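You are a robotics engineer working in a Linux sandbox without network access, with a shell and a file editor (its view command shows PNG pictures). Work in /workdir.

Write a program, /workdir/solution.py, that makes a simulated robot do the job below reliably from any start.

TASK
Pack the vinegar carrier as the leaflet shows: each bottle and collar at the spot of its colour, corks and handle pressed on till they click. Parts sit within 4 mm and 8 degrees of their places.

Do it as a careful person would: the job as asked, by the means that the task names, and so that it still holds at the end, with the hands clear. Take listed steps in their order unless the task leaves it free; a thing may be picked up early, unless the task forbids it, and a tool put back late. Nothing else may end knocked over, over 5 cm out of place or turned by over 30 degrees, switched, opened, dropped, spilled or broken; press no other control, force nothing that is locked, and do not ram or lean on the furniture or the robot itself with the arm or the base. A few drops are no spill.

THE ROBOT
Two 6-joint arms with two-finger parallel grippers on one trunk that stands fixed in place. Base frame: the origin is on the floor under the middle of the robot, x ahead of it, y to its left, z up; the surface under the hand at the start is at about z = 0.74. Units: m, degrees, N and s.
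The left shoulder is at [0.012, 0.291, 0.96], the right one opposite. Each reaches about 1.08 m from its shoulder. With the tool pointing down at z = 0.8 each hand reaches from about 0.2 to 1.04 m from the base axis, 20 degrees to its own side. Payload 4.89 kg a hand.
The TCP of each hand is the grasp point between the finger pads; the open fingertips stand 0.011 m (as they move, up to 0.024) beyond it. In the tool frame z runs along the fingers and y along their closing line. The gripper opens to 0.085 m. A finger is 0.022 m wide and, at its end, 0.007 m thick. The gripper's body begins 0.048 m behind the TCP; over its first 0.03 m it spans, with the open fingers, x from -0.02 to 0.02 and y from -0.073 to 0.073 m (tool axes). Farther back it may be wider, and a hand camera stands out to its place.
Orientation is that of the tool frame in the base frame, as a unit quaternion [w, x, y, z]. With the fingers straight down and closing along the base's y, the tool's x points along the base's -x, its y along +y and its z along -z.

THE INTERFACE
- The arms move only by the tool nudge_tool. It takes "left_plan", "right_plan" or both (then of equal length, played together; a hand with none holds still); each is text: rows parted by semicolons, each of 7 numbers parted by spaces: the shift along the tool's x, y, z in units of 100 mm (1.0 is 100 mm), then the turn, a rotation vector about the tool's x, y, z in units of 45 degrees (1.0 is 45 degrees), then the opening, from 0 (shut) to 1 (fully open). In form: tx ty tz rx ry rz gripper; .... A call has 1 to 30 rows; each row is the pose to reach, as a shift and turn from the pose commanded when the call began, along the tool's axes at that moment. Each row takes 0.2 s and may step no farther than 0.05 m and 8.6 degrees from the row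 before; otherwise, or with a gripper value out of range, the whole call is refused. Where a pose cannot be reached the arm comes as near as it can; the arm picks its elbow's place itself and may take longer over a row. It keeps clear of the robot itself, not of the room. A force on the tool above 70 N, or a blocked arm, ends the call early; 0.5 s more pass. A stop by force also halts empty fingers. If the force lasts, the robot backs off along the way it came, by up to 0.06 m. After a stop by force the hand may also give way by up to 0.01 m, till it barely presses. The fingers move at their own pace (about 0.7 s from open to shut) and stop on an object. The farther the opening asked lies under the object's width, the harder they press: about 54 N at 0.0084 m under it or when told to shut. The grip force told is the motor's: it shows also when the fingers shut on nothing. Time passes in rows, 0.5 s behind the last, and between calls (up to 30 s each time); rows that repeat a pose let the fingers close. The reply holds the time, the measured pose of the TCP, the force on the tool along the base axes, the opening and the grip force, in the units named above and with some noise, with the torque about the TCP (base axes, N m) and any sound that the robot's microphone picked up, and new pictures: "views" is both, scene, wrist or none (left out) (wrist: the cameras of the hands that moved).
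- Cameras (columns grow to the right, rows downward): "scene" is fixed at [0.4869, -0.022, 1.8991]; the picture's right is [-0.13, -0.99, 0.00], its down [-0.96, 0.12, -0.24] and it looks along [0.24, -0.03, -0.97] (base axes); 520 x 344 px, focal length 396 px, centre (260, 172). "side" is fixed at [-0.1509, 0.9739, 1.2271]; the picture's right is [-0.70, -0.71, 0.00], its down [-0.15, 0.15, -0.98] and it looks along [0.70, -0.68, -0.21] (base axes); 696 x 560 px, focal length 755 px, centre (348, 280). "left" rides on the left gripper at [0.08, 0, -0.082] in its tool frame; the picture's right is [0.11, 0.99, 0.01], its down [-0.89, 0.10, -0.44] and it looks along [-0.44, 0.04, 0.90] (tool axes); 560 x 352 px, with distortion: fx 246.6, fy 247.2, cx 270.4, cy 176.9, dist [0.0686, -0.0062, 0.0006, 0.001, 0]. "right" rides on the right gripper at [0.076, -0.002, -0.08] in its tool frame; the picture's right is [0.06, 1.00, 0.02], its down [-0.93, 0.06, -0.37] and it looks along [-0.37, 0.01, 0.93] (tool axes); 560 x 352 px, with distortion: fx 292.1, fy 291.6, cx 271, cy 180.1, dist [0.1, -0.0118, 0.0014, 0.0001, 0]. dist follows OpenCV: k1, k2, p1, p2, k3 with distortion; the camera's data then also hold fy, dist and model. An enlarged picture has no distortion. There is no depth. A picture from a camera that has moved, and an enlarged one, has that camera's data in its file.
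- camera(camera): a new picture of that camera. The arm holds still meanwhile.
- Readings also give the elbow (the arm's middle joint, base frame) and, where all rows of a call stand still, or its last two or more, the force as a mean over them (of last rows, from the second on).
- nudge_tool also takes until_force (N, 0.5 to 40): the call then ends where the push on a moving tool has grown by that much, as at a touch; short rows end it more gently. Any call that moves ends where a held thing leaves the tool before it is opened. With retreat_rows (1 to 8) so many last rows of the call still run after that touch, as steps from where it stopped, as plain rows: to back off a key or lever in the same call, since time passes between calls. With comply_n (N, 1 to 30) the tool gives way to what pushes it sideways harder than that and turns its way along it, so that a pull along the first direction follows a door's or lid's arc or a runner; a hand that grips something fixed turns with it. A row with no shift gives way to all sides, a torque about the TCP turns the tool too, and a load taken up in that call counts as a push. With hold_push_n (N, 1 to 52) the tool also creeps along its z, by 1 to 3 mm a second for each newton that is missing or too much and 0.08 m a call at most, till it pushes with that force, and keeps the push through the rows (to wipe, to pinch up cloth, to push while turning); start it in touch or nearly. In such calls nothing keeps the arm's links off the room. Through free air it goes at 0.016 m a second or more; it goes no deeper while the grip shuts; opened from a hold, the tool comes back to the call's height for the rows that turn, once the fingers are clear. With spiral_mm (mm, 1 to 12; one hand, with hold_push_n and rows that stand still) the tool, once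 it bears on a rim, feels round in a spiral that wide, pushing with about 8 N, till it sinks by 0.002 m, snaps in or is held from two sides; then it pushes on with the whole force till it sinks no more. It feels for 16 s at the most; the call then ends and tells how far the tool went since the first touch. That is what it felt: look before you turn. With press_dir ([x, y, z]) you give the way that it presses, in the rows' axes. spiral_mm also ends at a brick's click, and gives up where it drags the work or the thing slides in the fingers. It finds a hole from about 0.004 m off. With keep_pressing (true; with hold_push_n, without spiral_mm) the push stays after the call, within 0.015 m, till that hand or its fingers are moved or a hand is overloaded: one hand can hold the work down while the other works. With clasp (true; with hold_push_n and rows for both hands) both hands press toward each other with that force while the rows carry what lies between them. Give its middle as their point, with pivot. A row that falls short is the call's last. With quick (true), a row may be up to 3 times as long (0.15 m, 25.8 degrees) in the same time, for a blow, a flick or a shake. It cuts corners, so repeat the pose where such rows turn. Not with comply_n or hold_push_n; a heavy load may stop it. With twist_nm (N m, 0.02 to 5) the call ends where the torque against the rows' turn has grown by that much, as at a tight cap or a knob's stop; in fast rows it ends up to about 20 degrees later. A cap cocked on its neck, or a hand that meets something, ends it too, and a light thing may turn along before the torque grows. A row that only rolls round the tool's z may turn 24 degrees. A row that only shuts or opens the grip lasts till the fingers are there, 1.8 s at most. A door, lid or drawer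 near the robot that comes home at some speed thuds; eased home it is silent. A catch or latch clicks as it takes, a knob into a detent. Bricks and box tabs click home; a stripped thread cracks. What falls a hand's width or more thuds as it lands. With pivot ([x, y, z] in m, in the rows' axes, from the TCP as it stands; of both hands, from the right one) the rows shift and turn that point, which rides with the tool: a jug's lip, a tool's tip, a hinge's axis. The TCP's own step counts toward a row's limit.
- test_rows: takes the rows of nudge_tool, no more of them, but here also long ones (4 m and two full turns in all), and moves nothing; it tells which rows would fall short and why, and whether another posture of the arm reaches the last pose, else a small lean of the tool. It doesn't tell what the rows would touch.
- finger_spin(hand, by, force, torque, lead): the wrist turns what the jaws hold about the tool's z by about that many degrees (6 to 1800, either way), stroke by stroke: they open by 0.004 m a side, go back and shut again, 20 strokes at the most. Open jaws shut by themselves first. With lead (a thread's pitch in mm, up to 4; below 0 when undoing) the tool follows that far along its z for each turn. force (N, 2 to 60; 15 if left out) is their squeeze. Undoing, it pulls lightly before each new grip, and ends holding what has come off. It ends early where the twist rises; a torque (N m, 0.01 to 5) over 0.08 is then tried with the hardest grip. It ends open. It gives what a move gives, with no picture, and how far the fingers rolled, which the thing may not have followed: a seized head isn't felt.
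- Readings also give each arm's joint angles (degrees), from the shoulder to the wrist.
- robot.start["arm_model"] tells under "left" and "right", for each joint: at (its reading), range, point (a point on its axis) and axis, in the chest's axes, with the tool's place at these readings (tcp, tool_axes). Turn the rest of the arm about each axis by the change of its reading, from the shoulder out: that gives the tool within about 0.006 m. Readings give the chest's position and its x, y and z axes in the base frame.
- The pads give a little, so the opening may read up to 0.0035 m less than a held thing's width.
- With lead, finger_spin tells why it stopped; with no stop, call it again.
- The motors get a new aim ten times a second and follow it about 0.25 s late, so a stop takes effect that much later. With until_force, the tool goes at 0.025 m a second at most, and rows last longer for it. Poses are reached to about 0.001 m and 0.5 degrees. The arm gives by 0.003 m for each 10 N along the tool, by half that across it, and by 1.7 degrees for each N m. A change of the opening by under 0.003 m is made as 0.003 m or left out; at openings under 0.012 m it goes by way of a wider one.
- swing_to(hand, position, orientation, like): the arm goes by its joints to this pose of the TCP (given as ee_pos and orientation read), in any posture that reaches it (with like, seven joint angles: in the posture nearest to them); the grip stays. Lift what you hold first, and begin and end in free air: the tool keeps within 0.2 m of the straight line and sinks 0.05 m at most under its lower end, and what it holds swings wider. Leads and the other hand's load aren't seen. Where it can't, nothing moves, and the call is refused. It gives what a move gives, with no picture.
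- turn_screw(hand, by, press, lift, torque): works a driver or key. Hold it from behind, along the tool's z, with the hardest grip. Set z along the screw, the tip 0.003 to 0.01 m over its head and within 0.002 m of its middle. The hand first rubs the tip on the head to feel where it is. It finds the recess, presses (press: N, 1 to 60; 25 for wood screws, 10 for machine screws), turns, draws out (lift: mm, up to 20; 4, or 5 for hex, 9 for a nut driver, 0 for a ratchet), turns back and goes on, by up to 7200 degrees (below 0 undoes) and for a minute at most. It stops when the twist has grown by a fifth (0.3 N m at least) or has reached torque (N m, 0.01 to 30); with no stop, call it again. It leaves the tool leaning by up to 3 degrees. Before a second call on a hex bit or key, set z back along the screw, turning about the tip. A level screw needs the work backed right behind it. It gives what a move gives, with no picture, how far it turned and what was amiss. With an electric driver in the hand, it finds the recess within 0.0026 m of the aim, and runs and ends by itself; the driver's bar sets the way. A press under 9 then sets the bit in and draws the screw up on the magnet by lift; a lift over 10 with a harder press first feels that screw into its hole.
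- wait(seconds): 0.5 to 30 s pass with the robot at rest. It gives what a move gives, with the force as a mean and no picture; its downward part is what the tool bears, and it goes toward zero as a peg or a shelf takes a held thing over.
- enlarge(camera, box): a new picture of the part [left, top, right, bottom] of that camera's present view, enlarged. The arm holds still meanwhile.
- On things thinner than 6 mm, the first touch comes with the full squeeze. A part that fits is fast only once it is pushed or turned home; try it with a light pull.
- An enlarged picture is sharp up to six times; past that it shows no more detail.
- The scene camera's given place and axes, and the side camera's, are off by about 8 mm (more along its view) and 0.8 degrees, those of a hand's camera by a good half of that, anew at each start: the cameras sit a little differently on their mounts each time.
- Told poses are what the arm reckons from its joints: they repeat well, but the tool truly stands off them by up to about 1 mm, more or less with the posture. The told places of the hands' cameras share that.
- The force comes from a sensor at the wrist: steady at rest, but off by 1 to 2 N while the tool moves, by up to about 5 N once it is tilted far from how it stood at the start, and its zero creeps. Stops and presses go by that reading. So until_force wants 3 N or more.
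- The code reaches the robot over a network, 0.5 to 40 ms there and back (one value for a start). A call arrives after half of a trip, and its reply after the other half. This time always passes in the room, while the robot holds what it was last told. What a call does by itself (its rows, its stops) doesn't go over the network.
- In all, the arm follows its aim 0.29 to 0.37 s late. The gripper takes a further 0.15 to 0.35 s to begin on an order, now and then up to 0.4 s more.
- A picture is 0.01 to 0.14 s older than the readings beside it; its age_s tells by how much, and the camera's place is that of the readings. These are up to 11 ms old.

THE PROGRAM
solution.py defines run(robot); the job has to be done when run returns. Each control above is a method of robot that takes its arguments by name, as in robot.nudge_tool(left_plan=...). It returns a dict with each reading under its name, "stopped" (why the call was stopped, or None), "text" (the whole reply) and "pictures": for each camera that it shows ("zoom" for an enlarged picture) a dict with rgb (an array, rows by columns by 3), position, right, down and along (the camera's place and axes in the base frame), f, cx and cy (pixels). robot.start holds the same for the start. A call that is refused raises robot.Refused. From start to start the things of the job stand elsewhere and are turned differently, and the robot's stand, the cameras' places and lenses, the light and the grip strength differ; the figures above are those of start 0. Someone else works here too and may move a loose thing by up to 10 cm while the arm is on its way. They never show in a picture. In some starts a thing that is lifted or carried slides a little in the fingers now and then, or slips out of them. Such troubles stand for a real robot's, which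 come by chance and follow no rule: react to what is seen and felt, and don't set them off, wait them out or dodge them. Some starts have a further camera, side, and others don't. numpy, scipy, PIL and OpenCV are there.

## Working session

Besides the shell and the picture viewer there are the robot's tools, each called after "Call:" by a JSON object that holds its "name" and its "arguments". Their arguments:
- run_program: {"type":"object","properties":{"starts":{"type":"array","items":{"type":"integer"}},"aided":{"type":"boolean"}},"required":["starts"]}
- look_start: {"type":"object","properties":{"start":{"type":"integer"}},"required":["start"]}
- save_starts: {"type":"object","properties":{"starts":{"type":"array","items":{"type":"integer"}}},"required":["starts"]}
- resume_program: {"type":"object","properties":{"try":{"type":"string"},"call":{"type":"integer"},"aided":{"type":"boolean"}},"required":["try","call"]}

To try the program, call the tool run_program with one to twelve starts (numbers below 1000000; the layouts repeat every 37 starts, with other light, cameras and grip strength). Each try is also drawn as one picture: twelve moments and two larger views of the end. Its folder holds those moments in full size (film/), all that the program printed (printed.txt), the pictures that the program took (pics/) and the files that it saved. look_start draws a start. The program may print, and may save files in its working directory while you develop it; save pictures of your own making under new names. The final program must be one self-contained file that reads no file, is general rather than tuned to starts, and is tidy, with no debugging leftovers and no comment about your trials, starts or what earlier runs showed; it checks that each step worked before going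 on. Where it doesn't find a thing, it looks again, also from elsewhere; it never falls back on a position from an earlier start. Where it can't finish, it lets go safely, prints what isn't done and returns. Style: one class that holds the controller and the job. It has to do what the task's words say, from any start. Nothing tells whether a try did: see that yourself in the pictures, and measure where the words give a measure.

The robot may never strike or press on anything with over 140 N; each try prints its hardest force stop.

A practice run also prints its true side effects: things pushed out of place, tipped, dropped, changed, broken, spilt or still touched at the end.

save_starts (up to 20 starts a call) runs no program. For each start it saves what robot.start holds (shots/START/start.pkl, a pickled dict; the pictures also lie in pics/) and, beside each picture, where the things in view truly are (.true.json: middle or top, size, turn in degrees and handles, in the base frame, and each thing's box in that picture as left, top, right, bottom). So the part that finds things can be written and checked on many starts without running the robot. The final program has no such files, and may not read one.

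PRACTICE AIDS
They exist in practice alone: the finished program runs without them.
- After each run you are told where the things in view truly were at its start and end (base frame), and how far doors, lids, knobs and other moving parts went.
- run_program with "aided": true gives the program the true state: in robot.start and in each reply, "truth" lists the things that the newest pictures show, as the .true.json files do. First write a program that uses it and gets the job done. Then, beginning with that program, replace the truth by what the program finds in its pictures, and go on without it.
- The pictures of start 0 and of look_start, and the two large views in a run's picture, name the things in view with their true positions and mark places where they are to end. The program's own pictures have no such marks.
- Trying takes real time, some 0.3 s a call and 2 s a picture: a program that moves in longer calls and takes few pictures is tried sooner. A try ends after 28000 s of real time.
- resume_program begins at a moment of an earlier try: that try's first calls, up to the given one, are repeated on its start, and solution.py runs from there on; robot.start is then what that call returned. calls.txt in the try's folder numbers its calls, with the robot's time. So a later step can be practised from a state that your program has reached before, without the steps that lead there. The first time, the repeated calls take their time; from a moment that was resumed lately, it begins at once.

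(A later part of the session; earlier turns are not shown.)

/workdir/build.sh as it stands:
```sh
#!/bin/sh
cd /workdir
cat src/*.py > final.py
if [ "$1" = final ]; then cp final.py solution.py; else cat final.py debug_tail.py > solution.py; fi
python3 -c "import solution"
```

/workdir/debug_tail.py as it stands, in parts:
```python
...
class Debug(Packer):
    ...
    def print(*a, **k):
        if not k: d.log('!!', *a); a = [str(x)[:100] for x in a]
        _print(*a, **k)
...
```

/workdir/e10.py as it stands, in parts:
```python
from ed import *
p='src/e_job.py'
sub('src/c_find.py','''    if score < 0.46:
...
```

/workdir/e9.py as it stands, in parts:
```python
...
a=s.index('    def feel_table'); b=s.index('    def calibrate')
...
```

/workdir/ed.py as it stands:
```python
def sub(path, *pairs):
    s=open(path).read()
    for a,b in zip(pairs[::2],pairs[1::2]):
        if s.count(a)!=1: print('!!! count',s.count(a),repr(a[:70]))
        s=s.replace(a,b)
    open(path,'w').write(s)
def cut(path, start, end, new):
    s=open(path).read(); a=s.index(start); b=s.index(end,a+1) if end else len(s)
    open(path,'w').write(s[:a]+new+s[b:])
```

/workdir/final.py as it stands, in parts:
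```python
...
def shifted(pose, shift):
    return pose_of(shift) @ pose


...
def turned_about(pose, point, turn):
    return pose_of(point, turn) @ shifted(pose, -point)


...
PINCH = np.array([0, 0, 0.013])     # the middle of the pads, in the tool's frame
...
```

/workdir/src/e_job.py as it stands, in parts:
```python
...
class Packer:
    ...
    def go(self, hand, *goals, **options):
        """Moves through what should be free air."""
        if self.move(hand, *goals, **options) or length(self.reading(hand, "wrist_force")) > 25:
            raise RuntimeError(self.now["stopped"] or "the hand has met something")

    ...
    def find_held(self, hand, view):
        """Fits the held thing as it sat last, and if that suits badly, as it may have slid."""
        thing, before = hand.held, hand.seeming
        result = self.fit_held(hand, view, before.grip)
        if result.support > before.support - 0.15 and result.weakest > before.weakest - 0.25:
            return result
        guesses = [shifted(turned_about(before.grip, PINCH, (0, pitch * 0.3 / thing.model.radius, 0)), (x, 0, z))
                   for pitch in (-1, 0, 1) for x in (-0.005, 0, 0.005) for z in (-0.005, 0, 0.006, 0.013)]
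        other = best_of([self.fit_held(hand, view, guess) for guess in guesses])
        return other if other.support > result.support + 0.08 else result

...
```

```bash
cd /workdir && ./build.sh final && python3 - <<'E'
import ast, re, collections
src=open('solution.py').read()
t=ast.parse(src)
loads=collections.Counter(n.id for n in ast.walk(t) if isinstance(n,ast.Name) and isinstance(n.ctx,ast.Load))
attrs=collections.Counter(n.attr for n in ast.walk(t) if isinstance(n,ast.Attribute) and isinstance(n.ctx,ast.Load))
for n in t.body:
    names=[]
    if isinstance(n,(ast.FunctionDef,ast.ClassDef)): names=[n.name]
    elif isinstance(n,ast.Assign): names=[x.id for tt in n.targets for x in ast.walk(tt) if isinstance(x,ast.Name)]
    elif isinstance(n,(ast.Import,ast.ImportFrom)): names=[(a.asname or a.name) for a in n.names]
    for k in names:
        if not loads[k]: print('unused top',k)
    if isinstance(n,ast.ClassDef):
        for m in n.body:
            if isinstance(m,ast.FunctionDef) and not attrs[m.name] and m.name!='__init__': print('unused method',m.name)
for f in ast.walk(t):
    if isinstance(f,ast.FunctionDef):
        st={x.id for x in ast.walk(f) if isinstance(x,ast.Name) and isinstance(x.ctx,ast.Store)}|{a.arg for a in f.args.args}
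        ld={x.id for x in ast.walk(f) if isinstance(x,ast.Name) and isinstance(x.ctx,ast.Load)}
        for k in st-ld-{'_','self'}: print('unused local',f.name,k)
stores={n.attr for n in ast.walk(t) if isinstance(n,ast.Attribute) and isinstance(n.ctx,ast.Store)}
kw={k.arg for n in ast.walk(t) if isinstance(n,ast.Call) and getattr(n.func,'id','')=='SimpleNamespace' for k in n.keywords}
print('unused attrs',[a for a in stores|kw if a and not attrs[a]])
import builtins
defined={x.id for x in ast.walk(t) if isinstance(x,ast.Name) and isinstance(x.ctx,ast.Store)}|{x.name for x in ast.walk(t) if isinstance(x,(ast.FunctionDef,ast.ClassDef))}|{x.arg for x in ast.walk(t) if isinstance(x,ast.arg)}|{(a.asname or a.name) for n in ast.walk(t) if isinstance(n,(ast.Import,ast.ImportFrom)) for a in n.names}|set(dir(builtins))
print('undefined',[k for k in loads if k not in defined])
E
cat src/a_shapes.py
```

```text
unused top run
unused attrs ['shown']
undefined ['trouble']
"""Packs the vinegar carrier: bottles, collars, corks, handle.

Things are found by fitting their outlines to the edges in the pictures: first in the
scene camera, then from close by in the hand cameras, whose mounts are measured on the
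carrier. Lengths are in metres and angles in degrees; a pose is a 4 x 4 matrix.
"""
from contextlib import suppress
from copy import copy
from itertools import islice, permutations, product
from types import SimpleNamespace

import cv2
import numpy as np
from scipy.spatial import ConvexHull, cKDTree
from scipy.spatial.transform import Rotation

MM = 0.001
COLOURS = ("red", "green", "yellow")

# Proportions of the kit; its common scale is measured at each start.
FLOOR, WALL, POST_TOP, PEG_TOP = 8 * MM, 61 * MM, 204.5 * MM, 221 * MM
CELL_PITCH, POST_AT = 62 * MM, 96.5 * MM
BOTTLE_RADIUS, BOTTLE_HEIGHT, COLLAR_SEAT = 26 * MM, 172 * MM, 134 * MM
LABEL_RADIUS, LABEL_HEIGHTS, LABEL_ARC = 26.5 * MM, (56 * MM, 98 * MM), 112
CORK_STEM = 16 * MM


# ---------------------------------------------------------------- poses

def pose_of(place=(0, 0, 0), turn=(0, 0, 0)):
    """Pose from a position and a rotation vector."""
    pose = np.eye(4)
    pose[:3, :3] = cv2.Rodrigues(np.radians(np.asarray(turn, float)))[0]
    pose[:3, 3] = place
    return pose


def inverse(pose):
    return np.linalg.inv(pose)


def apply(pose, points):
    return np.asarray(points) @ pose[:3, :3].T + pose[:3, 3]


def shifted(pose, shift):
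    return pose_of(shift) @ pose


def at_height(pose, z):
    return shifted(pose, (0, 0, z - pose[2, 3]))


def turned_about(pose, point, turn):
    return pose_of(point, turn) @ shifted(pose, -point)


def turned_in_place(pose, turn):
    return turned_about(pose, pose[:3, 3], turn)


def turn_of(pose):
    return Rotation.from_matrix(pose[:3, :3]).as_rotvec(degrees=True)


def bearing(vector):
    return float(np.degrees(np.arctan2(vector[1], vector[0])))


def toward(angle):
    return np.array([np.cos(np.radians(angle)), np.sin(np.radians(angle)), 0.0])


def wrapped(angle, period=360):
    return (angle + period / 2) % period - period / 2


def heading_of(pose):
    return bearing(pose[:3, 1]) - 90


def tilt_of(pose):
    return float(np.degrees(np.arccos(np.clip(pose[2, 2], -1, 1))))


def length(vectors):
    return np.linalg.norm(vectors, axis=-1)


def apart(a, b):
    """Level distance between two poses."""
    return float(length(a[:2, 3] - b[:2, 3]))


def unit(vectors):
    return vectors / (length(vectors)[..., None] + 1e-12)


def grid(xs, ys):
    return np.array([(x, y, 0.0) for x in xs for y in ys])


def disc(radius, step):
    """Level offsets on a grid within a radius, nearest first."""
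    ticks = np.arange(-(radius // step), radius // step + 1) * step
    offsets = grid(ticks, ticks)
    offsets = offsets[length(offsets) <= radius + 1e-9]
    return offsets[np.argsort(length(offsets), kind="stable")]


# ---------------------------------------------------------------- shapes (built in mm)

def solid(corners):
    """Convex body, as its corners and its bounding planes."""
    corners = np.asarray(corners, float) * MM
    planes = np.unique(ConvexHull(corners).equations.round(7), axis=0)
    return SimpleNamespace(corners=corners, planes=planes)


def block(xs, ys, zs):
    return solid([(x, y, z) for x in xs for y in ys for z in zs])


def ring(radius, z, x=0.0, count=36):
    """Points and tangents of a level circle."""
    angles = np.arange(count) * 2 * np.pi / count
    cos, sin = np.cos(angles), np.sin(angles)
    return np.c_[x + radius * cos, radius * sin, z + 0 * cos, -sin, cos, 0 * cos]


def polyline(*corners, step=5.0):
    """Points and tangents along straight edges."""
    parts = []
    for a, b in zip(np.array(corners[:-1], float), np.array(corners[1:], float)):
        count = max(3, int(length(b - a) / step))
        along = (np.arange(count)[:, None] + 1) / (count + 1)
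        parts.append(np.c_[a + along * (b - a), np.tile(unit(b - a), (count, 1))])
    return np.vstack(parts)


def turned(*profile, x=0.0):
    """Convex body of revolution from (radius, z) pairs."""
    return solid(np.vstack([ring(radius, z, x, 20)[:, :3] for radius, z in profile]))


def placed(bodies, pose, scale=1.0):
    """The bodies of a shape in the base frame."""
    result = []
    for body in bodies:
        normals = body.planes[:, :3] @ pose[:3, :3].T
        result.append(SimpleNamespace(corners=apply(pose, body.corners * scale),
                                      planes=np.c_[normals, body.planes[:, 3] * scale - normals @ pose[:3, 3]]))
    return result


def shape(solids, edges, skin, flanks=(), turns=(0,), grip=(0, 0), frame=np.eye(4)):
    """A thing's model.

    solids, edges, skin: its bodies, its sharp edges, and points that bear its colour
    flanks: conical faces (x, lower radius, lower z, upper radius, upper z, samples)
    turns: the ways in which it may be turned on the table
    grip: its width between the pads, and the pads' height over its foot
    frame: where its own axes are, if it lies tipped over
    """
    corners = np.vstack([body.corners for body in solids])
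    middle, half = (corners.min(0) + corners.max(0)) / 2, np.ptp(corners, axis=0) / 2
    around = middle * (1, 1, 0) + ring(1.3, 0, count=16)[:, :3].clip(-1, 1) * (half + 0.015)
    edges, skin = np.vstack(edges) * [MM, MM, MM, 1, 1, 1], np.vstack(skin)[:, :3] * MM
    return SimpleNamespace(solids=solids, edges=edges, flanks=flanks, skin=skin, around=around,
                           points=np.vstack([edges[::2, :3], skin]), turns=turns, round=len(turns) == 1,
                           corners=corners, middle=middle, half=half, radius=length(corners - middle).max(),
                           width=grip[0] * MM, pad=grip[1] * MM, frame=frame, tipped=tilt_of(frame) > 1, cargo=[])


def tipped(model, tip, turns, grip):
    """A model as it lies after tipping over."""
    corners = apply(pose_of(turn=tip), model.corners)
    frame = pose_of(-corners.min(0) - np.ptp(corners, axis=0) * (0.5, 0.5, 0), tip)
    solids = placed(model.solids, frame)
    edges = np.c_[apply(frame, model.edges[:, :3]) / MM, model.edges[:, 3:] @ frame[:3, :3].T]
    body = solids[0].corners / MM
    skin = [body.mean(0) + part * (body[::3] - body.mean(0)) for part in (0.25, 0.5, 0.75)]
    return shape(solids, [edges], skin, model.flanks, turns, grip, frame)


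def carrier_shape():
    top, rim = 204.5, 61
    gable = [(-33.3, 0), (-33.7, 67), (-13.9, top), (13.9, top), (33.7, 67), (33.3, 0)]
    solids, edges, skin, flanks = [block((-102.5, 102.5), (-33.3, 33.3), (0, 8))], [], [], []
    for side in (-1, 1):
        inner, outer, peg = side * 90.5, side * 102.5, side * 96.5
        wall, divider = (side * 29.6, side * 33.7), (side * 29.5, side * 33.4)
        solids += [solid([(x, y, z) for x in (inner, outer) for y, z in gable]),
                   block((-inner, inner), wall, (8, rim)),
                   block(divider, (-29.6, 29.6), (0, 59.5)),
                   turned((5, top), (5, 218), (3.5, 221), x=peg)]
        edges += [polyline(*[(outer, y, z) for y, z in gable + gable[:1]]),
                  polyline(*[(inner, y, z) for y, z in gable[1:-1]]),
                  polyline((-outer, side * 33.3, 0), (outer, side * 33.3, 0), step=8),
                  ring(3.5, 221, peg, 10)]
        edges += [polyline((inner, y, top), (outer, y, top)) for y in (-13.9, 13.9)]
        edges += [polyline((-inner, y, rim), (inner, y, rim)) for y in wall]
        edges += [polyline((x, -29.6, 59.5), (x, 29.6, 59.5)) for x in divider]
        skin += [polyline((-inner, side * 31, rim), (inner, side * 31, rim), step=25),
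                 polyline((peg, 0, 40), (peg, 0, top), step=25)]
        flanks.append((peg, 5, top, 5, 218, 3))
    return shape(solids, edges, skin, flanks, range(0, 180, 6), grip=(12, 181))


def bottle_shape():
    body, shoulder, neck, foot, top = 26, 110.5, 12.5, 136, 172
    return shape([turned((body, 0), (body, shoulder), (neck, foot)), turned((neck, foot), (neck, top))],
                 [ring(neck, top), ring(10.5, top), ring(body, shoulder), ring(body, 2, count=16)],
                 [ring(21, 121, count=16)],
                 [(0, body, 10, body, shoulder, 12), (0, body, shoulder, neck, foot, 4),
                  (0, neck, foot, neck, top, 8)], grip=(25, 156))


def collar_shape():
    return shape([turned((16.5, 0), (16.5, 16))], [ring(radius, z) for radius in (16.5, 13.5) for z in (0, 16)],
                 [ring(15, 16, count=16)], [(0, 16.5, 0, 16.5, 16, 4)], grip=(33, 14))


def cork_shape():
    return shape([turned((15, 17), (15, 26), (13.5, 28)), turned((9, 0), (9, 17))],
                 [ring(15, 26), ring(15, 17), ring(13.5, 28, count=18), ring(9, 0, count=18)],
                 [ring(10, 28, count=10), ring(4, 28, count=4)],
                 [(0, 15, 17, 15, 26, 3), (0, 9, 0, 9, 17, 5)], grip=(30, 24))


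def leaflet_shape():
    sheet = [(-210, 0, 4), (210, 0, 4), (210, 148, 261), (-210, 148, 261)]
    return shape([solid(sheet + [(x, y, 0) for x in (-210, 210) for y in (0, 190)])],
                 [polyline(*sheet, sheet[0], step=12)],
                 [polyline((-210, 148 * up, 4 + 257 * up), (210, 148 * up, 4 + 257 * up), step=25)
                  for up in np.linspace(0.03, 0.97, 10)], turns=range(-140, -39, 4))


def bar_shape(half_length, half_width, height, holes, hole_radius):
    corners = [(-half_length, -half_width), (half_length, -half_width),
               (half_length, half_width), (-half_length, half_width)]
    edges = [ring(hole_radius, height, x, 20) for x in holes]
    for index, (a, b) in enumerate(zip(corners, corners[1:] + corners[:1])):
        edges += [polyline((*a, height), (*b, height), step=2.5 if index % 2 else 6),
                  polyline((*a, height), (*a, 0), (*b, 0), step=8)]
    skin = [polyline((-half_length, y, height), (half_length, y, height), step=18)
            for y in (-0.6 * half_width, 0.6 * half_width)]
    return shape([block((-half_length, half_length), (-half_width, half_width), (0, height))],
                 edges, skin, turns=range(0, 180, 6), grip=(2 * half_width, 14))


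SHAPES = {"carrier": carrier_shape(), "bottle": bottle_shape(), "collar": collar_shape(),
          "cork": cork_shape(), "handle": bar_shape(108.5, 12, 16, (-96.5, 96.5), 5.3),
          "rack": bar_shape(74.5, 20, 20, (-49.7, 0, 49.7), 9.5), "leaflet": leaflet_shape()}
TIPPED = {"bottle": [tipped(SHAPES["bottle"], (0, 90, 0), range(0, 360, 6), (52, 72))],
          "collar": [tipped(SHAPES["collar"], (0, 90, 0), range(0, 180, 12), (33, 8))],
          "cork": [tipped(SHAPES["cork"], (0, tip, 0), range(0, 360, step), (30, 24))
                   for tip, step in ((69, 15), (90, 15), (180, 360))]}
LOOKALIKES = {"collar": SHAPES["cork"], "cork": SHAPES["collar"]}


def hidden(points, eye, bodies):
    """Which points have one of the bodies between them and the eye."""
    result = np.zeros(len(points), bool)
    for body in bodies:
        outside = points @ body.planes[:, :3].T + body.planes[:, 3] + 0.15 * MM
        rate = (eye - points) @ body.planes[:, :3].T + 1e-12
        crossing = -outside / rate
        enters = np.where(rate < 0, crossing, 0).max(1).clip(min=0)
        leaves = np.where(rate > 0, crossing, 1).min(1).clip(max=1)
        result |= enters < leaves
    return result


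def gap_to(points, bodies):
    """About how far each point lies from the nearest body."""
    gaps = [(points @ body.planes[:, :3].T + body.planes[:, 3]).max(-1) for body in bodies]
    return np.min([np.ones(points.shape[:-1]), *gaps], 0)


def outline(model, eye):
    """Points and tangents of the edges that show from the eye, all in the shape's frame."""
    parts, own_eye = [model.edges], apply(inverse(model.frame), eye)
    for *cone, count in model.flanks:
        x, r0, z0, r1, z1 = np.array(cone) * MM
        off = own_eye[:2] - (x, 0)
        cosine = (r0 + (r1 - r0) * (own_eye[2] - z0) / (z1 - z0)) / (length(off) + 1e-9)
        if abs(cosine) < 0.9:
            for side in (-1, 1):
                out = toward(bearing(off) + side * np.degrees(np.arccos(cosine)))
                a, b = apply(model.frame, [out * r0 + (x, 0, z0), out * r1 + (x, 0, z1)])
                along = (np.arange(count)[:, None] + 0.5) / count
                parts.append(np.c_[a + along * (b - a), np.tile(unit(b - a), (count, 1))])
    edges = np.vstack(parts)
    edges = edges[length(np.cross(edges[:, 3:], unit(eye - edges[:, :3]))) > 0.15]
    return edges[~hidden(edges[:, :3], eye, model.solids + model.cargo)]
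```

```bash
cd /workdir && cat src/b_vision.py src/c_find.py
```

```text
# ---------------------------------------------------------------- pictures

def camera_pose(picture):
    pose = pose_of(picture["position"])
    axes = np.array([picture["right"], picture["down"], picture["along"]], float).T
    pose[:3, :3] = Rotation.from_matrix(axes).as_matrix()
    return pose


def make_view(picture, mount=np.eye(4), bias=(0, 0, 0), blinds=()):
    """A picture made ready for measuring. Its layers are brightness and two colour contrasts.
    `mount` and `bias` correct the camera's told pose; `blinds` block the sight."""
    rgb, f, centre = np.asarray(picture["rgb"]), picture["f"], np.array([picture["cx"], picture["cy"]])
    if picture.get("dist") is not None:
        lens = np.array([[f, 0, centre[0]], [0, picture["fy"], centre[1]], [0, 0, 1]])
        ideal = np.array([[f, 0, centre[0]], [0, f, centre[1]], [0, 0, 1]])
        maps = cv2.initUndistortRectifyMap(lens, np.array(picture["dist"], float), None, ideal,
                                           rgb.shape[1::-1], cv2.CV_32FC1)
        rgb = cv2.remap(rgb, *maps, cv2.INTER_LINEAR, borderMode=cv2.BORDER_REPLICATE)
    red, green, blue = cv2.split(cv2.GaussianBlur(rgb.astype(np.float32), (0, 0), 1.4))
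    brightness = cv2.GaussianBlur(rgb.astype(np.float32).mean(2), (0, 0), 0.9)
    layers = cv2.merge([brightness, 1.5 * (red - green), 0.6 * (red + green) - 1.2 * blue])
    return SimpleNamespace(rgb=rgb, layers=layers, f=f, centre=centre - 0.5, size=np.array(rgb.shape[1::-1]),
                           pose=shifted(camera_pose(picture), bias) @ mount, blinds=list(blinds), cache={})


def project(view, points, pose=None):
    pose = view.pose if pose is None else pose
    local = (points - pose[:3, 3]) @ pose[:3, :3]
    return view.centre + view.f * local[..., :2] / local[..., 2:].clip(min=0.01)


def pixels_per_metre(view, points):
    return view.f / ((points - view.pose[:3, 3]) @ view.pose[:3, 2]).clip(min=0.01)


def in_frame(view, pixels, margin=3):
    return ((pixels >= margin) & (pixels < view.size - margin)).all(-1)


def sample(image, pixels):
    """Interpolated values at a two-dimensional array of pixels."""
    pixels = pixels.astype(np.float32)
    return np.concatenate([cv2.remap(image, pixels[start:start + 30000], None, cv2.INTER_LINEAR,
                                     borderMode=cv2.BORDER_REPLICATE)
                           for start in range(0, len(pixels), 30000)])


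def without_border(image):
    image[[0, -1]] = 0
    image[:, [0, -1]] = 0
    return image


def edge_noise(view):
    """Size of the layers' slope where there is no edge."""
    if "noise" not in view.cache:
        slope = (view.layers[::3, 2:] - view.layers[::3, :-2]) / 2
        view.cache["noise"] = float(np.median(length(slope))) + 0.1
    return view.cache["noise"]


def edge_field(view, blur):
    """Edge directions as double-angle vectors, about 1 long on any clear edge, spread over `blur` pixels."""
    blur = max(0.5, round(2 * blur) / 2)
    if blur not in view.cache:
        gx, gy = (cv2.Sobel(view.layers, cv2.CV_32F, *order, scale=1 / 8) for order in ((1, 0), (0, 1)))
        xx, yy, xy = (gx * gx).sum(2), (gy * gy).sum(2), (gx * gy).sum(2)
        tensor = cv2.GaussianBlur(cv2.merge([xx - yy, 2 * xy, xx + yy]), (0, 0), blur)
        floor = (2.5 * edge_noise(view)) ** 2
        field = cv2.GaussianBlur(tensor[..., :2] / (tensor[..., 2:] + floor), (0, 0), blur / 2)
        view.cache[blur] = without_border(field)
    return view.cache[blur]


def visible_edges(view, model, pose, scale, bodies=()):
    """Outline points (shape's frame, unscaled) that the view shows, with pixels and unit normals."""
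    eye = view.pose[:3, 3]
    edges = outline(model, apply(inverse(pose), eye) / scale)
    points = apply(pose, edges[:, :3] * scale)
    pixels = project(view, points)
    along = unit(project(view, points + 0.1 * MM * edges[:, 3:] @ pose[:3, :3].T) - pixels)
    shown = in_frame(view, pixels) & ~hidden(points, eye, [*view.blinds, *bodies])
    return SimpleNamespace(points=edges[shown, :3], pixels=pixels[shown], share=shown.mean(),
                           normals=along[shown][:, ::-1] * (1, -1),
                           density=pixels_per_metre(view, points[shown]))


def match_edges(view, edges, reach):
    """Looks across each outline point, within `reach` metres, for the picture's edge.
    Adds where it is (`found`), how far off in pixels (`off`) and how clear, 0 to 1."""
    span = np.maximum(reach * edges.density, 2.0)[:, None]
    steps = np.linspace(-1, 1, 2 * int(min(span.max(), 30) * 1.5) + 3)
    across, along = edges.normals[:, None], edges.normals[:, None, ::-1] * (1, -1)
    line = edges.pixels[:, None] + (steps * span)[..., None] * across
    breadth = (1.5 * MM * edges.density).clip(max=8)
    strip = [line + part * breadth[:, None, None] * along for part in np.linspace(-1, 1, 5)]

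    def slope(way):
        return length(np.mean([sample(view.layers, at + way) - sample(view.layers, at - way) for at in strip], 0)) / 2

    strength, sideways = slope(across), slope(along)
    before, here, after = strength[:, :-2], strength[:, 1:-1], strength[:, 2:]
    clear = (here - 1.5 * sideways[:, 1:-1]).clip(min=0) * (here >= before) * (here > after)
    rows, best = np.arange(len(line)), (np.sqrt(clear) * (1 - 0.7 * steps[1:-1] ** 2)).argmax(1)
    a, b, c = before[rows, best], here[rows, best], after[rows, best]
    between = (0.5 * (a - c) / np.minimum(a - 2 * b + c, -1e-9)).clip(-0.5, 0.5)
    edges.off = (steps[best + 1] + between * (steps[1] - steps[0])) * span[:, 0]
    edges.found = edges.pixels + edges.off[:, None] * edges.normals
    edges.clear = (clear[rows, best] * np.sqrt(1 + breadth / 2) / (2 * edge_noise(view)) - 0.4).clip(0, 1)
    return edges


def support_of(edges):
    """The share of an outline that lies on edges: in all, and of the parts that face the worst way."""
    hits = edges.clear * (np.abs(edges.off) < np.maximum(0.6 * MM * edges.density, 1.0))
    facing = (edges.normals @ ring(1, 0)[:, :2].T) ** 2 + 0.005
    return hits.mean(), (hits @ facing / facing.sum(0)).min()


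def fit(views, model, pose, scale, slack, bodies=(), reaches=(3, 2, 1.2, 0.8, 0.6), axes=np.eye(3),
        loose_mount=False):
    """Draws a shape's outline onto the edges in the views.

    `slack` tells how far the guess may be off: shift along the axes (mm), turn about them, and
    size (percent); 0 holds a value fixed. With `loose_mount` the camera's mount is fitted too,
    and the views' poses are corrected. `share` in the result is how much of the outline is in
    sight, and `support` how much of that lies on edges."""
    slack = np.r_[slack, np.multiply((3, 3, 7, 0.4, 0.4, 0.4), loose_mount)]
    free, values = np.flatnonzero(slack), np.zeros(13)
    pivot = apply(pose, model.middle * scale)
    cameras = [view.pose for view in views]

    def state(v):
        return (pose_of(pivot + axes @ v[:3] * MM, axes @ v[3:6]) @ shifted(pose, -pivot),
                scale * (1 + v[6] / 100), pose_of(v[7:10] * MM, v[10:]))

    def matches(reach):
        where, size, mount = state(values)
        result = []
        for view, camera in zip(views, cameras):
            view.pose = camera @ mount
            edges = visible_edges(view, model, where, size, bodies)
            if len(edges.points) >= 8:
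                edges.tolerance = np.maximum(0.3 * reach * MM * edges.density, 0.5)
                result.append((view, camera, match_edges(view, edges, reach * MM)))
        return result

    def misses(v, pairs):
        where, size, mount = state(v)
        return np.concatenate([((project(view, apply(where, e.points * size), camera @ mount) - e.found)
                                * e.normals).sum(1) / e.tolerance for view, camera, e in pairs])

    for reach in reaches:
        pairs = matches(reach)
        if not pairs or not len(free):
            break
        clear = np.concatenate([edges.clear for _, _, edges in pairs])
        miss = misses(values, pairs)
        slopes = np.stack([(misses(values + 0.01 * np.eye(13)[k], pairs) - miss) / 0.01 for k in free], 1)
        step = np.zeros(len(free))
        for _ in range(5):
            weighted = slopes.T * clear / (1 + (miss + slopes @ step) ** 2)
            step = -np.linalg.solve(weighted @ slopes + np.diag(slack[free] ** -2),
                                    weighted @ miss + values[free] * slack[free] ** -2)
        values[free] += step
    shown = [edges for _, _, edges in matches(0.8)]
    where, size, mount = state(values)
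    support, weakest = np.mean([support_of(edges) for edges in shown] or [(0, 0)], 0)
    return SimpleNamespace(model=model, pose=where, scale=size, mount=mount, support=support, weakest=weakest,
                           shown=shown, share=max([edges.share for edges in shown], default=0.0))


def best_of(results):
    return max(results, key=lambda result: result.support - 0.1 * result.model.tipped)


def edge_scores(view, model, pose, scale, offsets, step, bodies=()):
    """How well the outline lies along edges when the thing is shifted by each offset."""
    edges = visible_edges(view, model, pose, scale, bodies)
    if edges.share < 0.2:
        return np.zeros(len(offsets))
    thin = slice(None, None, 1 + len(edges.points) // 160)
    points, (nx, ny) = apply(pose, edges.points[thin] * scale), edges.normals[thin].T
    field = edge_field(view, 0.4 * step * np.median(edges.density))
    found = sample(field, project(view, points + offsets[:, None]))
    return (found * np.c_[nx * nx - ny * ny, 2 * nx * ny]).sum(2).mean(1)


def search(view, model, poses, scale, offsets, step, bodies=(), count=1):
    """Among the poses, each shifted by the offsets, those that suit the edges best, with their scores."""
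    scores = np.array([edge_scores(view, model, pose, scale, offsets, step, bodies) for pose in poses])
    best, found = scores.max(0), []
    while len(found) < count and best.max() > -np.inf:
        index = best.argmax()
        found.append((best[index], shifted(poses[scores[:, index].argmax()], offsets[index])))
        best[length(offsets - offsets[index]) < 2.2 * MM] = -np.inf
    return found


def swung(model, pose, swing):
    """The pose, turned on the table by up to `swing` either way."""
    turns = np.linspace(-swing, swing, 9) if swing < 90 else np.arange(0, 360, 0.3 / model.radius)
    return [turned_in_place(pose, (0, 0, turn)) for turn in ([0] if model.round else turns)]


def identify(view, models, scales, guess, doubt, bodies, rough=False):
    """The best fit of one of the models, at one of the sizes, within `doubt` of a guess; a tipped
    model has to fit clearly better. `rough` allows for a camera whose mount hasn't been measured."""
    step, results = max(MM, doubt / 10), []
    reaches = (5, 4, 3, 2, 1.5, 1, 0.8) if rough else (2, 1.5, 1, 0.8, 0.6)
    for model, scale in product(models, scales):
        if model.tipped and results and best_of(results).support > 0.8:
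            break
        poses = swung(model, guess, 180 if len(models) > 1 else 300 * doubt)
        slack = (5, 5, 0, 0, 0, 0 if model.round else 5, len(scales) > 1)
        for _, pose in search(view, model, poses, scale, disc(doubt, step), step, bodies, 1 if rough else 5):
            results.append(fit([copy(view)], model, pose, scale, slack, bodies, reaches, loose_mount=rough))
            if results[-1].support > 0.88:
                break
    return best_of(results)


def as_told(view, result):
    """A fitted pose, shifted to where the camera would see it if its mount were as told.
    All things in one camera's sight then share one error."""
    eye, foot = view.pose[:3, 3], result.pose[:3, 3]
    ray = apply(view.pose @ inverse(view.pose @ result.mount), foot) - eye
    return shifted(result.pose, eye + ray * (foot[2] - eye[2]) / ray[2] - foot)


# ---------------------------------------------------------------- finding things

# Colour against the table's: hue, how far it may stray, and the least saturation.
PAINTS = {"carrier": (65, 15, 0.35), "handle": (58, 18, 0.4), "rack": (50, 25, 0.3), "cork": (32, 32, 0.16),
          "red bottle": (22, 20, 0.4), "yellow bottle": (74, 20, 0.55), "green bottle": (82, 20, 0.55),
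          "red collar": (18, 18, 0.4), "yellow collar": (75, 15, 0.55), "green collar": (150, 35, 0.22)}


def make_thing(kind, colour=None):
    """`model` is the shape as it lies; `labelled` tells that its x axis points to its label; `moves` and
    `misses` count how often it was stood elsewhere and looked for in vain; `tried` lists grips."""
    model = copy(SHAPES[kind])
    return SimpleNamespace(kind=kind, colour=colour, name=f"{colour} {kind}" if colour else kind,
                           upright=model, model=model, pose=None, scale=1.0, warmth=0.0, moves=0, misses=0, tried=[],
                           known=False, labelled=False, seated=False, clicked=False, done=False)


def ways_to_lie(thing):
    return [thing.upright, *TIPPED.get(thing.kind, [])]


def width_of(thing):
    return thing.model.width * thing.scale


def frame_of(model, scale):
    return shifted(model.frame, model.frame[:3, 3] * (scale - 1))


def own_pose(thing):
    """The pose of the thing's own axes, however it lies."""
    return thing.pose @ frame_of(thing.model, thing.scale)


def bodies_of(things):
    return [body for thing in things for body in placed(thing.model.solids, thing.pose, thing.scale)]


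def chroma(view):
    """Red against green and yellow against blue, without the picture's colour cast."""
    if "chroma" not in view.cache:
        red, green, blue = cv2.split(np.log(cv2.GaussianBlur(view.rgb.astype(np.float32), (0, 0), 0.8) + 6))
        parts = [part - np.median(part[::3, ::3]) for part in (red - green, (red + green) / 2 - blue)]
        view.cache["chroma"] = cv2.merge(parts)
    return view.cache["chroma"]


def paint_map(view, thing, bodies=()):
    """1 where the picture has the thing's colour, -1 where it hasn't, 0 where other things cover it."""
    if thing.kind == "leaflet":
        light = cv2.morphologyEx(view.rgb.min(2), cv2.MORPH_CLOSE, np.ones((13, 13), np.uint8))
        match = light > 0.8 * np.percentile(light, 98)
    else:
        hue, stray, least = PAINTS[thing.name]
        strengths, hues = cv2.cartToPolar(*cv2.split(chroma(view)), angleInDegrees=True)
        off = np.abs(wrapped(hues - hue))
        match = (1 + (stray - off) / 10).clip(0, 1) * (1.5 * strengths / least - 0.5).clip(0, 1)
    paint = 2 * match.astype(np.float32) - 1
    for body in [*bodies, *view.blinds]:
        corners = project(view, body.corners).clip(-1e4, 1e4)
        cv2.fillConvexPoly(paint, cv2.convexHull(corners.round().astype(np.int32)), 0)
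    return without_border(paint)


def likely_poses(view, model, scale, paint, places, count):
    """The poses, among the places, at which a thing's colour stands out best."""
    places = places[in_frame(view, project(view, places + model.skin[0] * (0, 0, 1)))]
    if not len(places):
        return []

    def painted(points, turn):
        offsets = apply(pose_of(turn=(0, 0, turn)), points * scale)
        return sample(paint, project(view, places[:, None] + offsets)).mean(1)

    scores = np.array([painted(model.skin, turn) - 0.5 * painted(model.around, turn) for turn in model.turns])
    best, poses = scores.max(0), []
    while len(poses) < count and best.max() > 0:
        index = best.argmax()
        poses.append(pose_of(places[index], (0, 0, model.turns[scores[:, index].argmax()])))
        best[length(places - places[index]) < 0.022] = -1
    return poses


def sightings(view, thing, table, bodies):
    """Fits of the thing anywhere on the table, the likeliest first. Each has a `merit` for its
    outline and colour, and the `warmth` of that colour, which is red against green."""
    results = []
    paint = paint_map(view, thing, [body for body in bodies if body.corners[:, 2].max() > table + 0.04])

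    def free(places):
        return gap_to(places + (0, 0, 0.012), bodies) > 0.007

    for model in [thing.upright] if thing.pose is None and not thing.misses else ways_to_lie(thing):
        places = disc(0.66, 0.004 + model.radius / 20) + (0.8, 0, table)
        step = 0.002 + model.radius / 60
        poses = likely_poses(view, model, thing.scale, paint, places[free(places)], 40 if model.round else 10)
        guesses = [search(view, model, swung(model, pose, 0.7 / model.radius), thing.scale,
                          disc(5.5 * step, step), step)[0] for pose in poses]
        guesses = sorted((guess for guess in guesses if free(guess[1][:3, 3])), key=lambda guess: -guess[0])
        for _, pose in guesses[:6]:
            slack = (9, 9, 0, 0, 0, 0, 0) if model.round else (9, 9, 0, 0, 0, 3, 3)
            result = fit([view], model, pose, thing.scale, slack, bodies, np.array([2, 1.5, 1, 0.7, 0.5]) * step / MM)
            skin = project(view, apply(result.pose, model.skin * result.scale))[None]
            painted = sample(paint, skin)[0]
            share = painted.clip(min=0).sum() / (np.abs(painted).sum() + 1)
            red, green, _ = painted.clip(min=0.01) @ sample(view.rgb, skin)[0] + 1
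            result.warmth = red / green
            colour = share if thing.kind == "leaflet" else min(1, 0.2 + 1.5 * share)
            result.merit = (result.weakest if model.tipped else result.support) * min(1, result.share / 0.6) * colour
            results.append(result)
    results.sort(key=lambda result: -result.merit)
    return [result for index, result in enumerate(results)
            if all(apart(result.pose, better.pose) > 0.012 for better in results[:index])]


def spot_votes(view, carrier, bodies):
    """For each long wall in view, how clearly it shows each order of the coloured spots."""
    hues = {"red": 0, "green": 175, "yellow": 80}
    patch = disc(3 * MM, MM)[:, (0, 2, 1)]
    eye, votes = view.pose[:3, 3], {}
    for side in (-1, 1):
        spots = np.array([(cell * CELL_PITCH, side * 34.5 * MM, 43 * MM) for cell in (-1, 0, 1)])
        points = [apply(carrier.pose, (spots[:, None] + patch + (beside, 0, 0)) * carrier.scale)
                  for beside in (0, -16 * MM, 16 * MM)]
        pixels = [project(view, patches) for patches in points]
        if side * unit(eye - points[0][1, 0]) @ carrier.pose[:3, 1] > 0.15:
            shown = in_frame(view, pixels[0][:, 0]) & ~hidden(points[0][:, 0], eye, [*view.blinds, *bodies])
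            spot, before, after = (np.median(sample(chroma(view), patches), axis=1) for patches in pixels)
            contrast = (spot - (before + after) / 2) * shown[:, None]
            for order in permutations(COLOURS):
                votes[side, order] = sum(min(0.3, seen @ toward(hues[colour])[:2])
                                         for colour, seen in zip(order, contrast))
    return votes


def label_bearing(view, bottle, bodies):
    """The way that a bottle's label faces, or None if the view shows neither of its ends.
    On the unrolled glass, an end is an upright edge at which the label's two level edges stop."""
    eye, foot = view.pose[:3, 3], bottle.pose[:3, 3]
    low, high = LABEL_HEIGHTS
    angles = bearing(eye - foot) + np.arange(-70, 71)
    circle = LABEL_RADIUS * np.array([toward(angle) for angle in angles])
    points = foot + bottle.scale * np.array([circle + (0, 0, z) for z in np.linspace(low - 5 * MM, high + 5 * MM, 53)])
    pixels = project(view, points)
    blocked = hidden(points[::4].reshape(-1, 3), eye, [*view.blinds, *bodies]).reshape(-1, len(angles))
    shown = in_frame(view, pixels).all(0) & ~blocked.any(0)
    glass, floor = sample(view.layers, pixels), 2.5 * edge_noise(view)
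    level = length(np.gradient(cv2.blur(glass, (7, 1)), axis=0))
    level = np.array([level[2:9].max(0), level[-9:-2].max(0)])
    level = (level ** 2 / (level ** 2 + floor ** 2)).mean(0)
    upright = np.percentile(length(np.gradient(cv2.blur(glass, (1, 7)), axis=1))[9:-9], 30, axis=0)
    ends = [(level[at + side * np.arange(3, 18)].mean() - level[at - side * np.arange(4, 14)].mean(), at, side)
            for at, side in product(range(20, 121), (-1, 1)) if shown[at - 15:at + 16].all()]
    score, at, side = max([(stop * upright[at] / (upright[at] + floor), at, side) for stop, at, side in ends],
                          default=(0, 0, 0))
    paleness = sample(view.rgb, pixels).min(2)[:, at + side * np.arange(3, 18)]
    if score < 0.54 or np.median(paleness[9:-9]) < np.median(paleness[[0, -1]]):
        return None
    near = np.arange(-10, 11)
    return angles[at] + near[(upright[at + near] / (1 + np.abs(near) / 3)).argmax()] + side * LABEL_ARC / 2
```

```bash
cd /workdir && grep -n "\.shown" debug_tail.py rp.py | head; python3 - <<'E'
from ed import sub
sub('src/e_job.py','"wrist_force")) > 25:','"wrist_force")) > 30:')
sub('src/e_job.py','''        guesses = [shifted(turned_about(before.grip, PINCH, (0, pitch * 0.3 / thing.model.radius, 0)), (x, 0, z))
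                   for pitch in (-1, 0, 1) for x in (-0.005, 0, 0.005) for z in (-0.005, 0, 0.006, 0.013)]
''','''        pitches = (np.arange(-4, 5) if thing is self.handle else np.arange(-1, 2)) * 0.3 / thing.model.radius
        guesses = [shifted(turned_about(before.grip, PINCH, (0, pitch, 0)), (x, 0, z))
                   for pitch in pitches for x in (-0.005, 0, 0.005) for z in (-0.005, 0, 0.006, 0.013)]
''')
E
./build.sh; cat debug_tail.py | head -120; cat lg.sh; ls; ls tries 2>/dev/null | tail -5
```

```text
debug_tail.py:53:            if len(r.shown) == len(_last['views']):
debug_tail.py:54:                e = r.shown[k]; ok = e.clear * (np.abs(e.off) < np.maximum(0.0006 * e.density, 1)) > 0.5


# ======================= development only
import pickle, time, traceback
np.set_printoptions(precision=1, suppress=True, linewidth=200)
_fit = fit
_last = {}
def fit(views, *a, **k):
    r = _fit(views, *a, **k); _last.update(r=r, views=views, args=a); return r
_best_of = best_of
def best_of(results):
    r = _best_of(results); _last['r'] = r; return r
_identify = identify
def identify(view, models, *a, **k):
    keep = dict(_last); r = _identify(view, models, *a, **k)
    if 'rough' not in k: _last.update(keep)
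    return r
_make_view = make_view
def make_view(picture, *a, **k):
    v = _make_view(picture, *a, **k); v.picture = picture; return v
_N = {'red bottle': 'rasp', 'green bottle': 'tarr', 'yellow bottle': 'honey', 'red collar': 'red neck', 'green collar': 'green neck', 'yellow collar': 'yellow neck'}
class Debug(Packer):
    def __init__(s, robot):
        s.f = open('log.txt', 'w'); s.moves = []; s.views = []; s.n = 0; s.calls = 0; s.truth = []; s.seen = {}; s.brought = []; s.spoiled = []
        for name in ('camera', 'enlarge', 'nudge_tool'):
            def wrap(fn):
                def g(**k):
                    r = fn(**k); s.calls += 1
                    if r.get('pictures') and r.get('truth') is not None: s.truth = r['truth']; s.watch()
                    return r
                return g
            setattr(robot, name, wrap(getattr(robot, name)))
        super().__init__(robot)
    def watch(s):
        held = [apply(s.tool(h) @ h.grip, h.held.model.middle * h.held.scale) for h in s.hands if h.held]
        for x in s.truth:
            c = np.array(x['centre']); old = s.seen.setdefault(x['name'], [])
            d = min([length(c - o) for o in old], default=0)
            if d > 0.004 and len(old) >= (3 if 'cork' in x['name'] else 1) and not any(length(c - h) < 0.01 for h in held) and not any(t.known and length(c - apply(t.pose, t.model.middle * t.scale)) < 0.004 for t in s.things):
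                s.log('** moved', x['name'], c * 1000, 'by %.0f' % (d * 1000), 'tilt', x.get('tilt'))
            if d > 0.004 or not old: old.append(c)
    def log(s, *a):
        print('%3d %5.1f' % (s.calls, s.now['clock']), *a, file=s.f, flush=True)
    def err(s, t, pose):
        T = [x for x in s.truth if _N.get(t.name, t.name) in x['name']]
        if not T: return ''
        c = apply(pose, t.model.middle * t.scale); x = min(T, key=lambda x: length(c - x['centre']))
        return 'err %s tilt %s' % ((c - x['centre']) * 1000, x.get('tilt')) + ('' if t.model.round else ' yaw %.1f' % wrapped(heading_of(pose) - x['yaw'], 180))
    def draw(s, tag):
        r = _last['r']
        for k, v in enumerate(_last['views']):
            im = (v.rgb * 1.3).clip(0, 255).astype(np.uint8).copy()
            if len(r.shown) == len(_last['views']):
                e = r.shown[k]; ok = e.clear * (np.abs(e.off) < np.maximum(0.0006 * e.density, 1)) > 0.5
                for p, o in zip(e.pixels, ok): cv2.circle(im, (int(p[0] * 16), int(p[1] * 16)), 20, (0, 255, 255) if o else (255, 0, 255), -1, cv2.LINE_AA, 4)
            cv2.imwrite('m%03d_%s%s.jpg' % (s.calls, tag.replace(' ', '_'), k or ''), im[..., ::-1])
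    def look(s, camera, points=None):
        v = super().look(camera, points)
        p = dict(v.picture); p['rgb'] = cv2.imencode('.png', np.asarray(p['rgb']))[1]
        s.views.append(dict(call=s.calls, cam=camera.name, pic=p, mount=camera.mount, bias=camera.bias, truth=s.truth, table=s.table,
                            tool=None if camera is s.scene else s.tool(camera), opening=s.now.get(camera.name + '_opening'), grip=getattr(camera, 'grip', None),
                            things=[(t.name, t.pose, t.scale, t.known, t.seated) for t in s.things]))
        return v
    def play(s, hand, poses, **o):
        before = hand.aim; r = super().play(hand, poses, **o); n = s.now; h = hand.name
        s.moves.append(dict(call=s.calls, hand=h, step=inverse(before) @ poses[-1], told=s.tool(hand), goal=poses[-1], rows=len(poses), stopped=n['stopped'], o=o, held=hand.held and hand.held.kind, force=n[h + '_wrist_force']))
        t = s.tool(hand)
        s.log('  move', h[0], len(poses), t[:3, 3] * 1000, 'off', (t - poses[-1])[:3, 3] * 1000, turn_of(t @ inverse(poses[-1])), 'F', n[h + '_wrist_force'], 'op %.1f/%.1f g %.1f' % (n[h + '_opening'] * 1000, hand.opening * 1000, n[h + '_grip_force']), o or '', n.get('heard') or '',
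              (n['stopped'] or '')[:150].replace('the force on the tool changed by as much as was asked', 'touch').split('; the comm')[0], 'REACH' if 'reach' in n['text'] else '')
        return r
    def measure(s, camera, thing, doubt, guess=None):
        g = thing.pose if guess is None else guess
        ok = super().measure(camera, thing, doubt, guess); r = _last['r']
        s.log('measure', camera.name, thing.name, ok, 'sup %.2f/%.2f sh %.2f' % (r.support, r.weakest, r.share) + ' TIP %.0f' % tilt_of(r.model.frame) * r.model.tipped, r.pose[:3, 3] * 1000, 'd', (r.pose - g)[:2, 3] * 1000, s.err(thing, r.pose)); s.draw(thing.name)
        return ok
    def note_grip(s, hand, tag, g):
        r = hand.seeming; t = hand.held; m = t.model.middle * t.scale; G = hand.grip; l = _last['r']; s0 = s.seeming0.grip
        s.log(tag, t.name, 'sup %.2f/%.2f sh %.2f' % (l.support, l.weakest, l.share), apply(G, m) * 1000, 'd', (apply(G, m) - apply(g, m)) * 1000, 'raw', (apply(l.grip, m) - apply(s0, m)) * 1000, '%.1f' % turn_of(l.grip @ inverse(s0))[1], s.err(t, s.tool(hand) @ G)); s.draw('held ' + t.name)
    def grip(s, hand, thing):
        g = grip_for(s.tool(hand), thing); super().grip(hand, thing); s.seeming0 = hand.seeming; s.note_grip(hand, 'took', g)
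    def check_grip(s, hand):
        g = hand.grip; ok = super().check_grip(hand); s.note_grip(hand, 'grip', g); return ok
    def read_label(s, hand, bottle):
        ok = super().read_label(hand, bottle); T = [x for x in s.truth if _N[bottle.name] in x['name']]
        s.log('label', bottle.name, ok, round(wrapped(heading_of(bottle.pose) - T[0]['yaw'] + 90)) if T and ok else ''); return ok
    def calibrate(s, hand):
        try: super().calibrate(hand)
        finally:
            r = _last['r']; s.draw('calib')
            s.log('calib', hand.name, 'sup %.2f' % r.support, 'scale %.4f' % r.scale, r.mount[:3, 3] * 1000, turn_of(r.mount), 'table %.4f' % s.table, hand.bias * 1000, s.scene.bias * 1000, s.front, s.order, s.err(s.carrier, r.pose))
    def pack(s, part):
        s.log('== pack', part.name); super().pack(part)
    def bring_near(s, thing):
        s.log('== bring', thing.name); s.brought.append(thing.kind); super().bring_near(thing)
    def carry(s, hand, tool):
        t = hand.held
        if SABOTAGE and t.kind not in s.spoiled and t.kind != 'carrier':
            s.spoiled.append(t.kind); rng = np.random.default_rng(int(s.table * 1e6) + len(t.kind))
            tilt = {'bottle': rng.choice([0, 25, 30]), 'collar': rng.choice([85]), 'cork': rng.choice([0, 50, 85, 85]), 'handle': 0}[t.kind]
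            up = 0.03 if t.kind == 'bottle' else 0.05 if tilt < 70 else 0.045
            if t.kind in SABOTAGE and (tilt < 40 or clearance(hand, leaned(shifted(hand.aim, (0, 0, up)), heading_of(hand.aim) + 180, tilt), 0.05, s.obstacles(t, 0.04)) > 0.02):
                start = shifted(hand.aim, (0, 0, up)); s.go(hand, start, leaned(start, heading_of(start) + 180, tilt), pace=0.025)
                o = hand.opening; s.log('@@ drop', t.name, tilt); s.brought.append('drop-%s-%d' % (t.kind, tilt))
                hand.held = None; s.set_fingers(hand, 0.085); s.go(hand, shifted(hand.aim, (0, 0, 0.05)), shifted(start, (0, 0, 0.06))); s.set_fingers(hand, o); hand.held = t
                raise RuntimeError('dropped')
        super().carry(hand, tool)
SABOTAGE = ()
def run(robot):
    global print
    d = Debug(robot); _print = print
    def print(*a, **k):
        if not k: d.log('!!', *a); a = [str(x)[:100] for x in a]
        _print(*a, **k)
    try: d.run()
    except Exception: traceback.print_exc()
    robot.camera(camera='scene'); T = d.truth; C = [x for x in T if 'carrier' in x['name']]
    if C and d.order:
        C = C[0]; s = d.carrier.scale; P = pose_of(C['centre'], (0, 0, heading_of(d.carrier.pose))); o = []
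        for t in d.parts:
            c = d.place_of(t)[:3, 3]; X = [x for x in T if _N.get(t.name, t.name) in x['name']]
#!/bin/sh
# lg.sh run from to
awk -v a=$2 -v b=$3 '$1>=a && $1<=b' /workdir/runs/$1/log.txt | sed 's/^ *//; s/ off \[[^]]*\] \[[^]]*\]//; s/stopped in row/row/; s/(left hand)//; s/(right hand)//; s/{.until_force.: /uf/; s/\[ */[/g; s/,//g; s/move //; s/measure /M /' | tr -s ' ' | cut -d' ' -f1,3- | cut -c1-150
bench.py
build.sh
data.py
dbg.py
debug_tail.py
e1.py
e10.py
e2.py
e3.py
e4.py
e5.py
e6.py
e7.py
e8.py
e9.py
ed.py
final.py
lab.py
lab2.py
lab3.py
lab_data.py
lg.sh
lib0.py
mont.py
mont2.py
p1.py
p10.py
p2.py
p3.py
p4.py
p5.py
p6.py
p7.py
p8.py
p9.py
pics
q1.py
q2.py
q3.py
q4.py
q5.py
q6.py
rp.py
runs
sheet.py
shots
solution.py
src
src_v1
st.py
start0
t1.py
t2.py
t3.py
t4.py
t5.py
t6.py
t7.py
t8.py
t9.py
u1.py
u2.py
u3.py
u4.py
u5.py
u6.py
v
x1_tail.py
x2_tail.py
```

```bash
cd /workdir && python3 - <<'E'
from ed import sub
sub('src/b_vision.py','                           shown=shown, share=max(','                           share=max(')
E
cat > build.sh <<'E'
#!/bin/sh
cd /workdir
cat src/*.py > final.py
if [ "$1" = final ]; then cp final.py solution.py; else sed 's/  share=max(/  shown=shown, share=max(/' final.py | cat - debug_tail.py > solution.py; fi
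python3 -c "import solution"
E
./build.sh; grep -n "shown=shown" solution.py final.py
```

```text
solution.py:469:                           shown=shown, share=max([edges.share for edges in shown], default=0.0))
```

Call:
{"name": "run_program", "arguments": {"starts": [78,125,126], "aided": true}}

```text
start 78: the simulator could not run this start; take another

start 125: the simulator could not run this start; take another

start 126: the simulator could not run this start; take another
```

```bash
cd /workdir && python3 -c "import solution; print('loads')" && df -h /workdir /tmp | cat && du -sh runs && ls -t runs | head -4
```

```text
loads
Filesystem      Size  Used Avail Use% Mounted on
/dev/vda        252G   10G   72G  13% /
/dev/vda        252G   10G   72G  13% /
8.0G	runs
026_start78
026_start126
026_start125
025_start113
```

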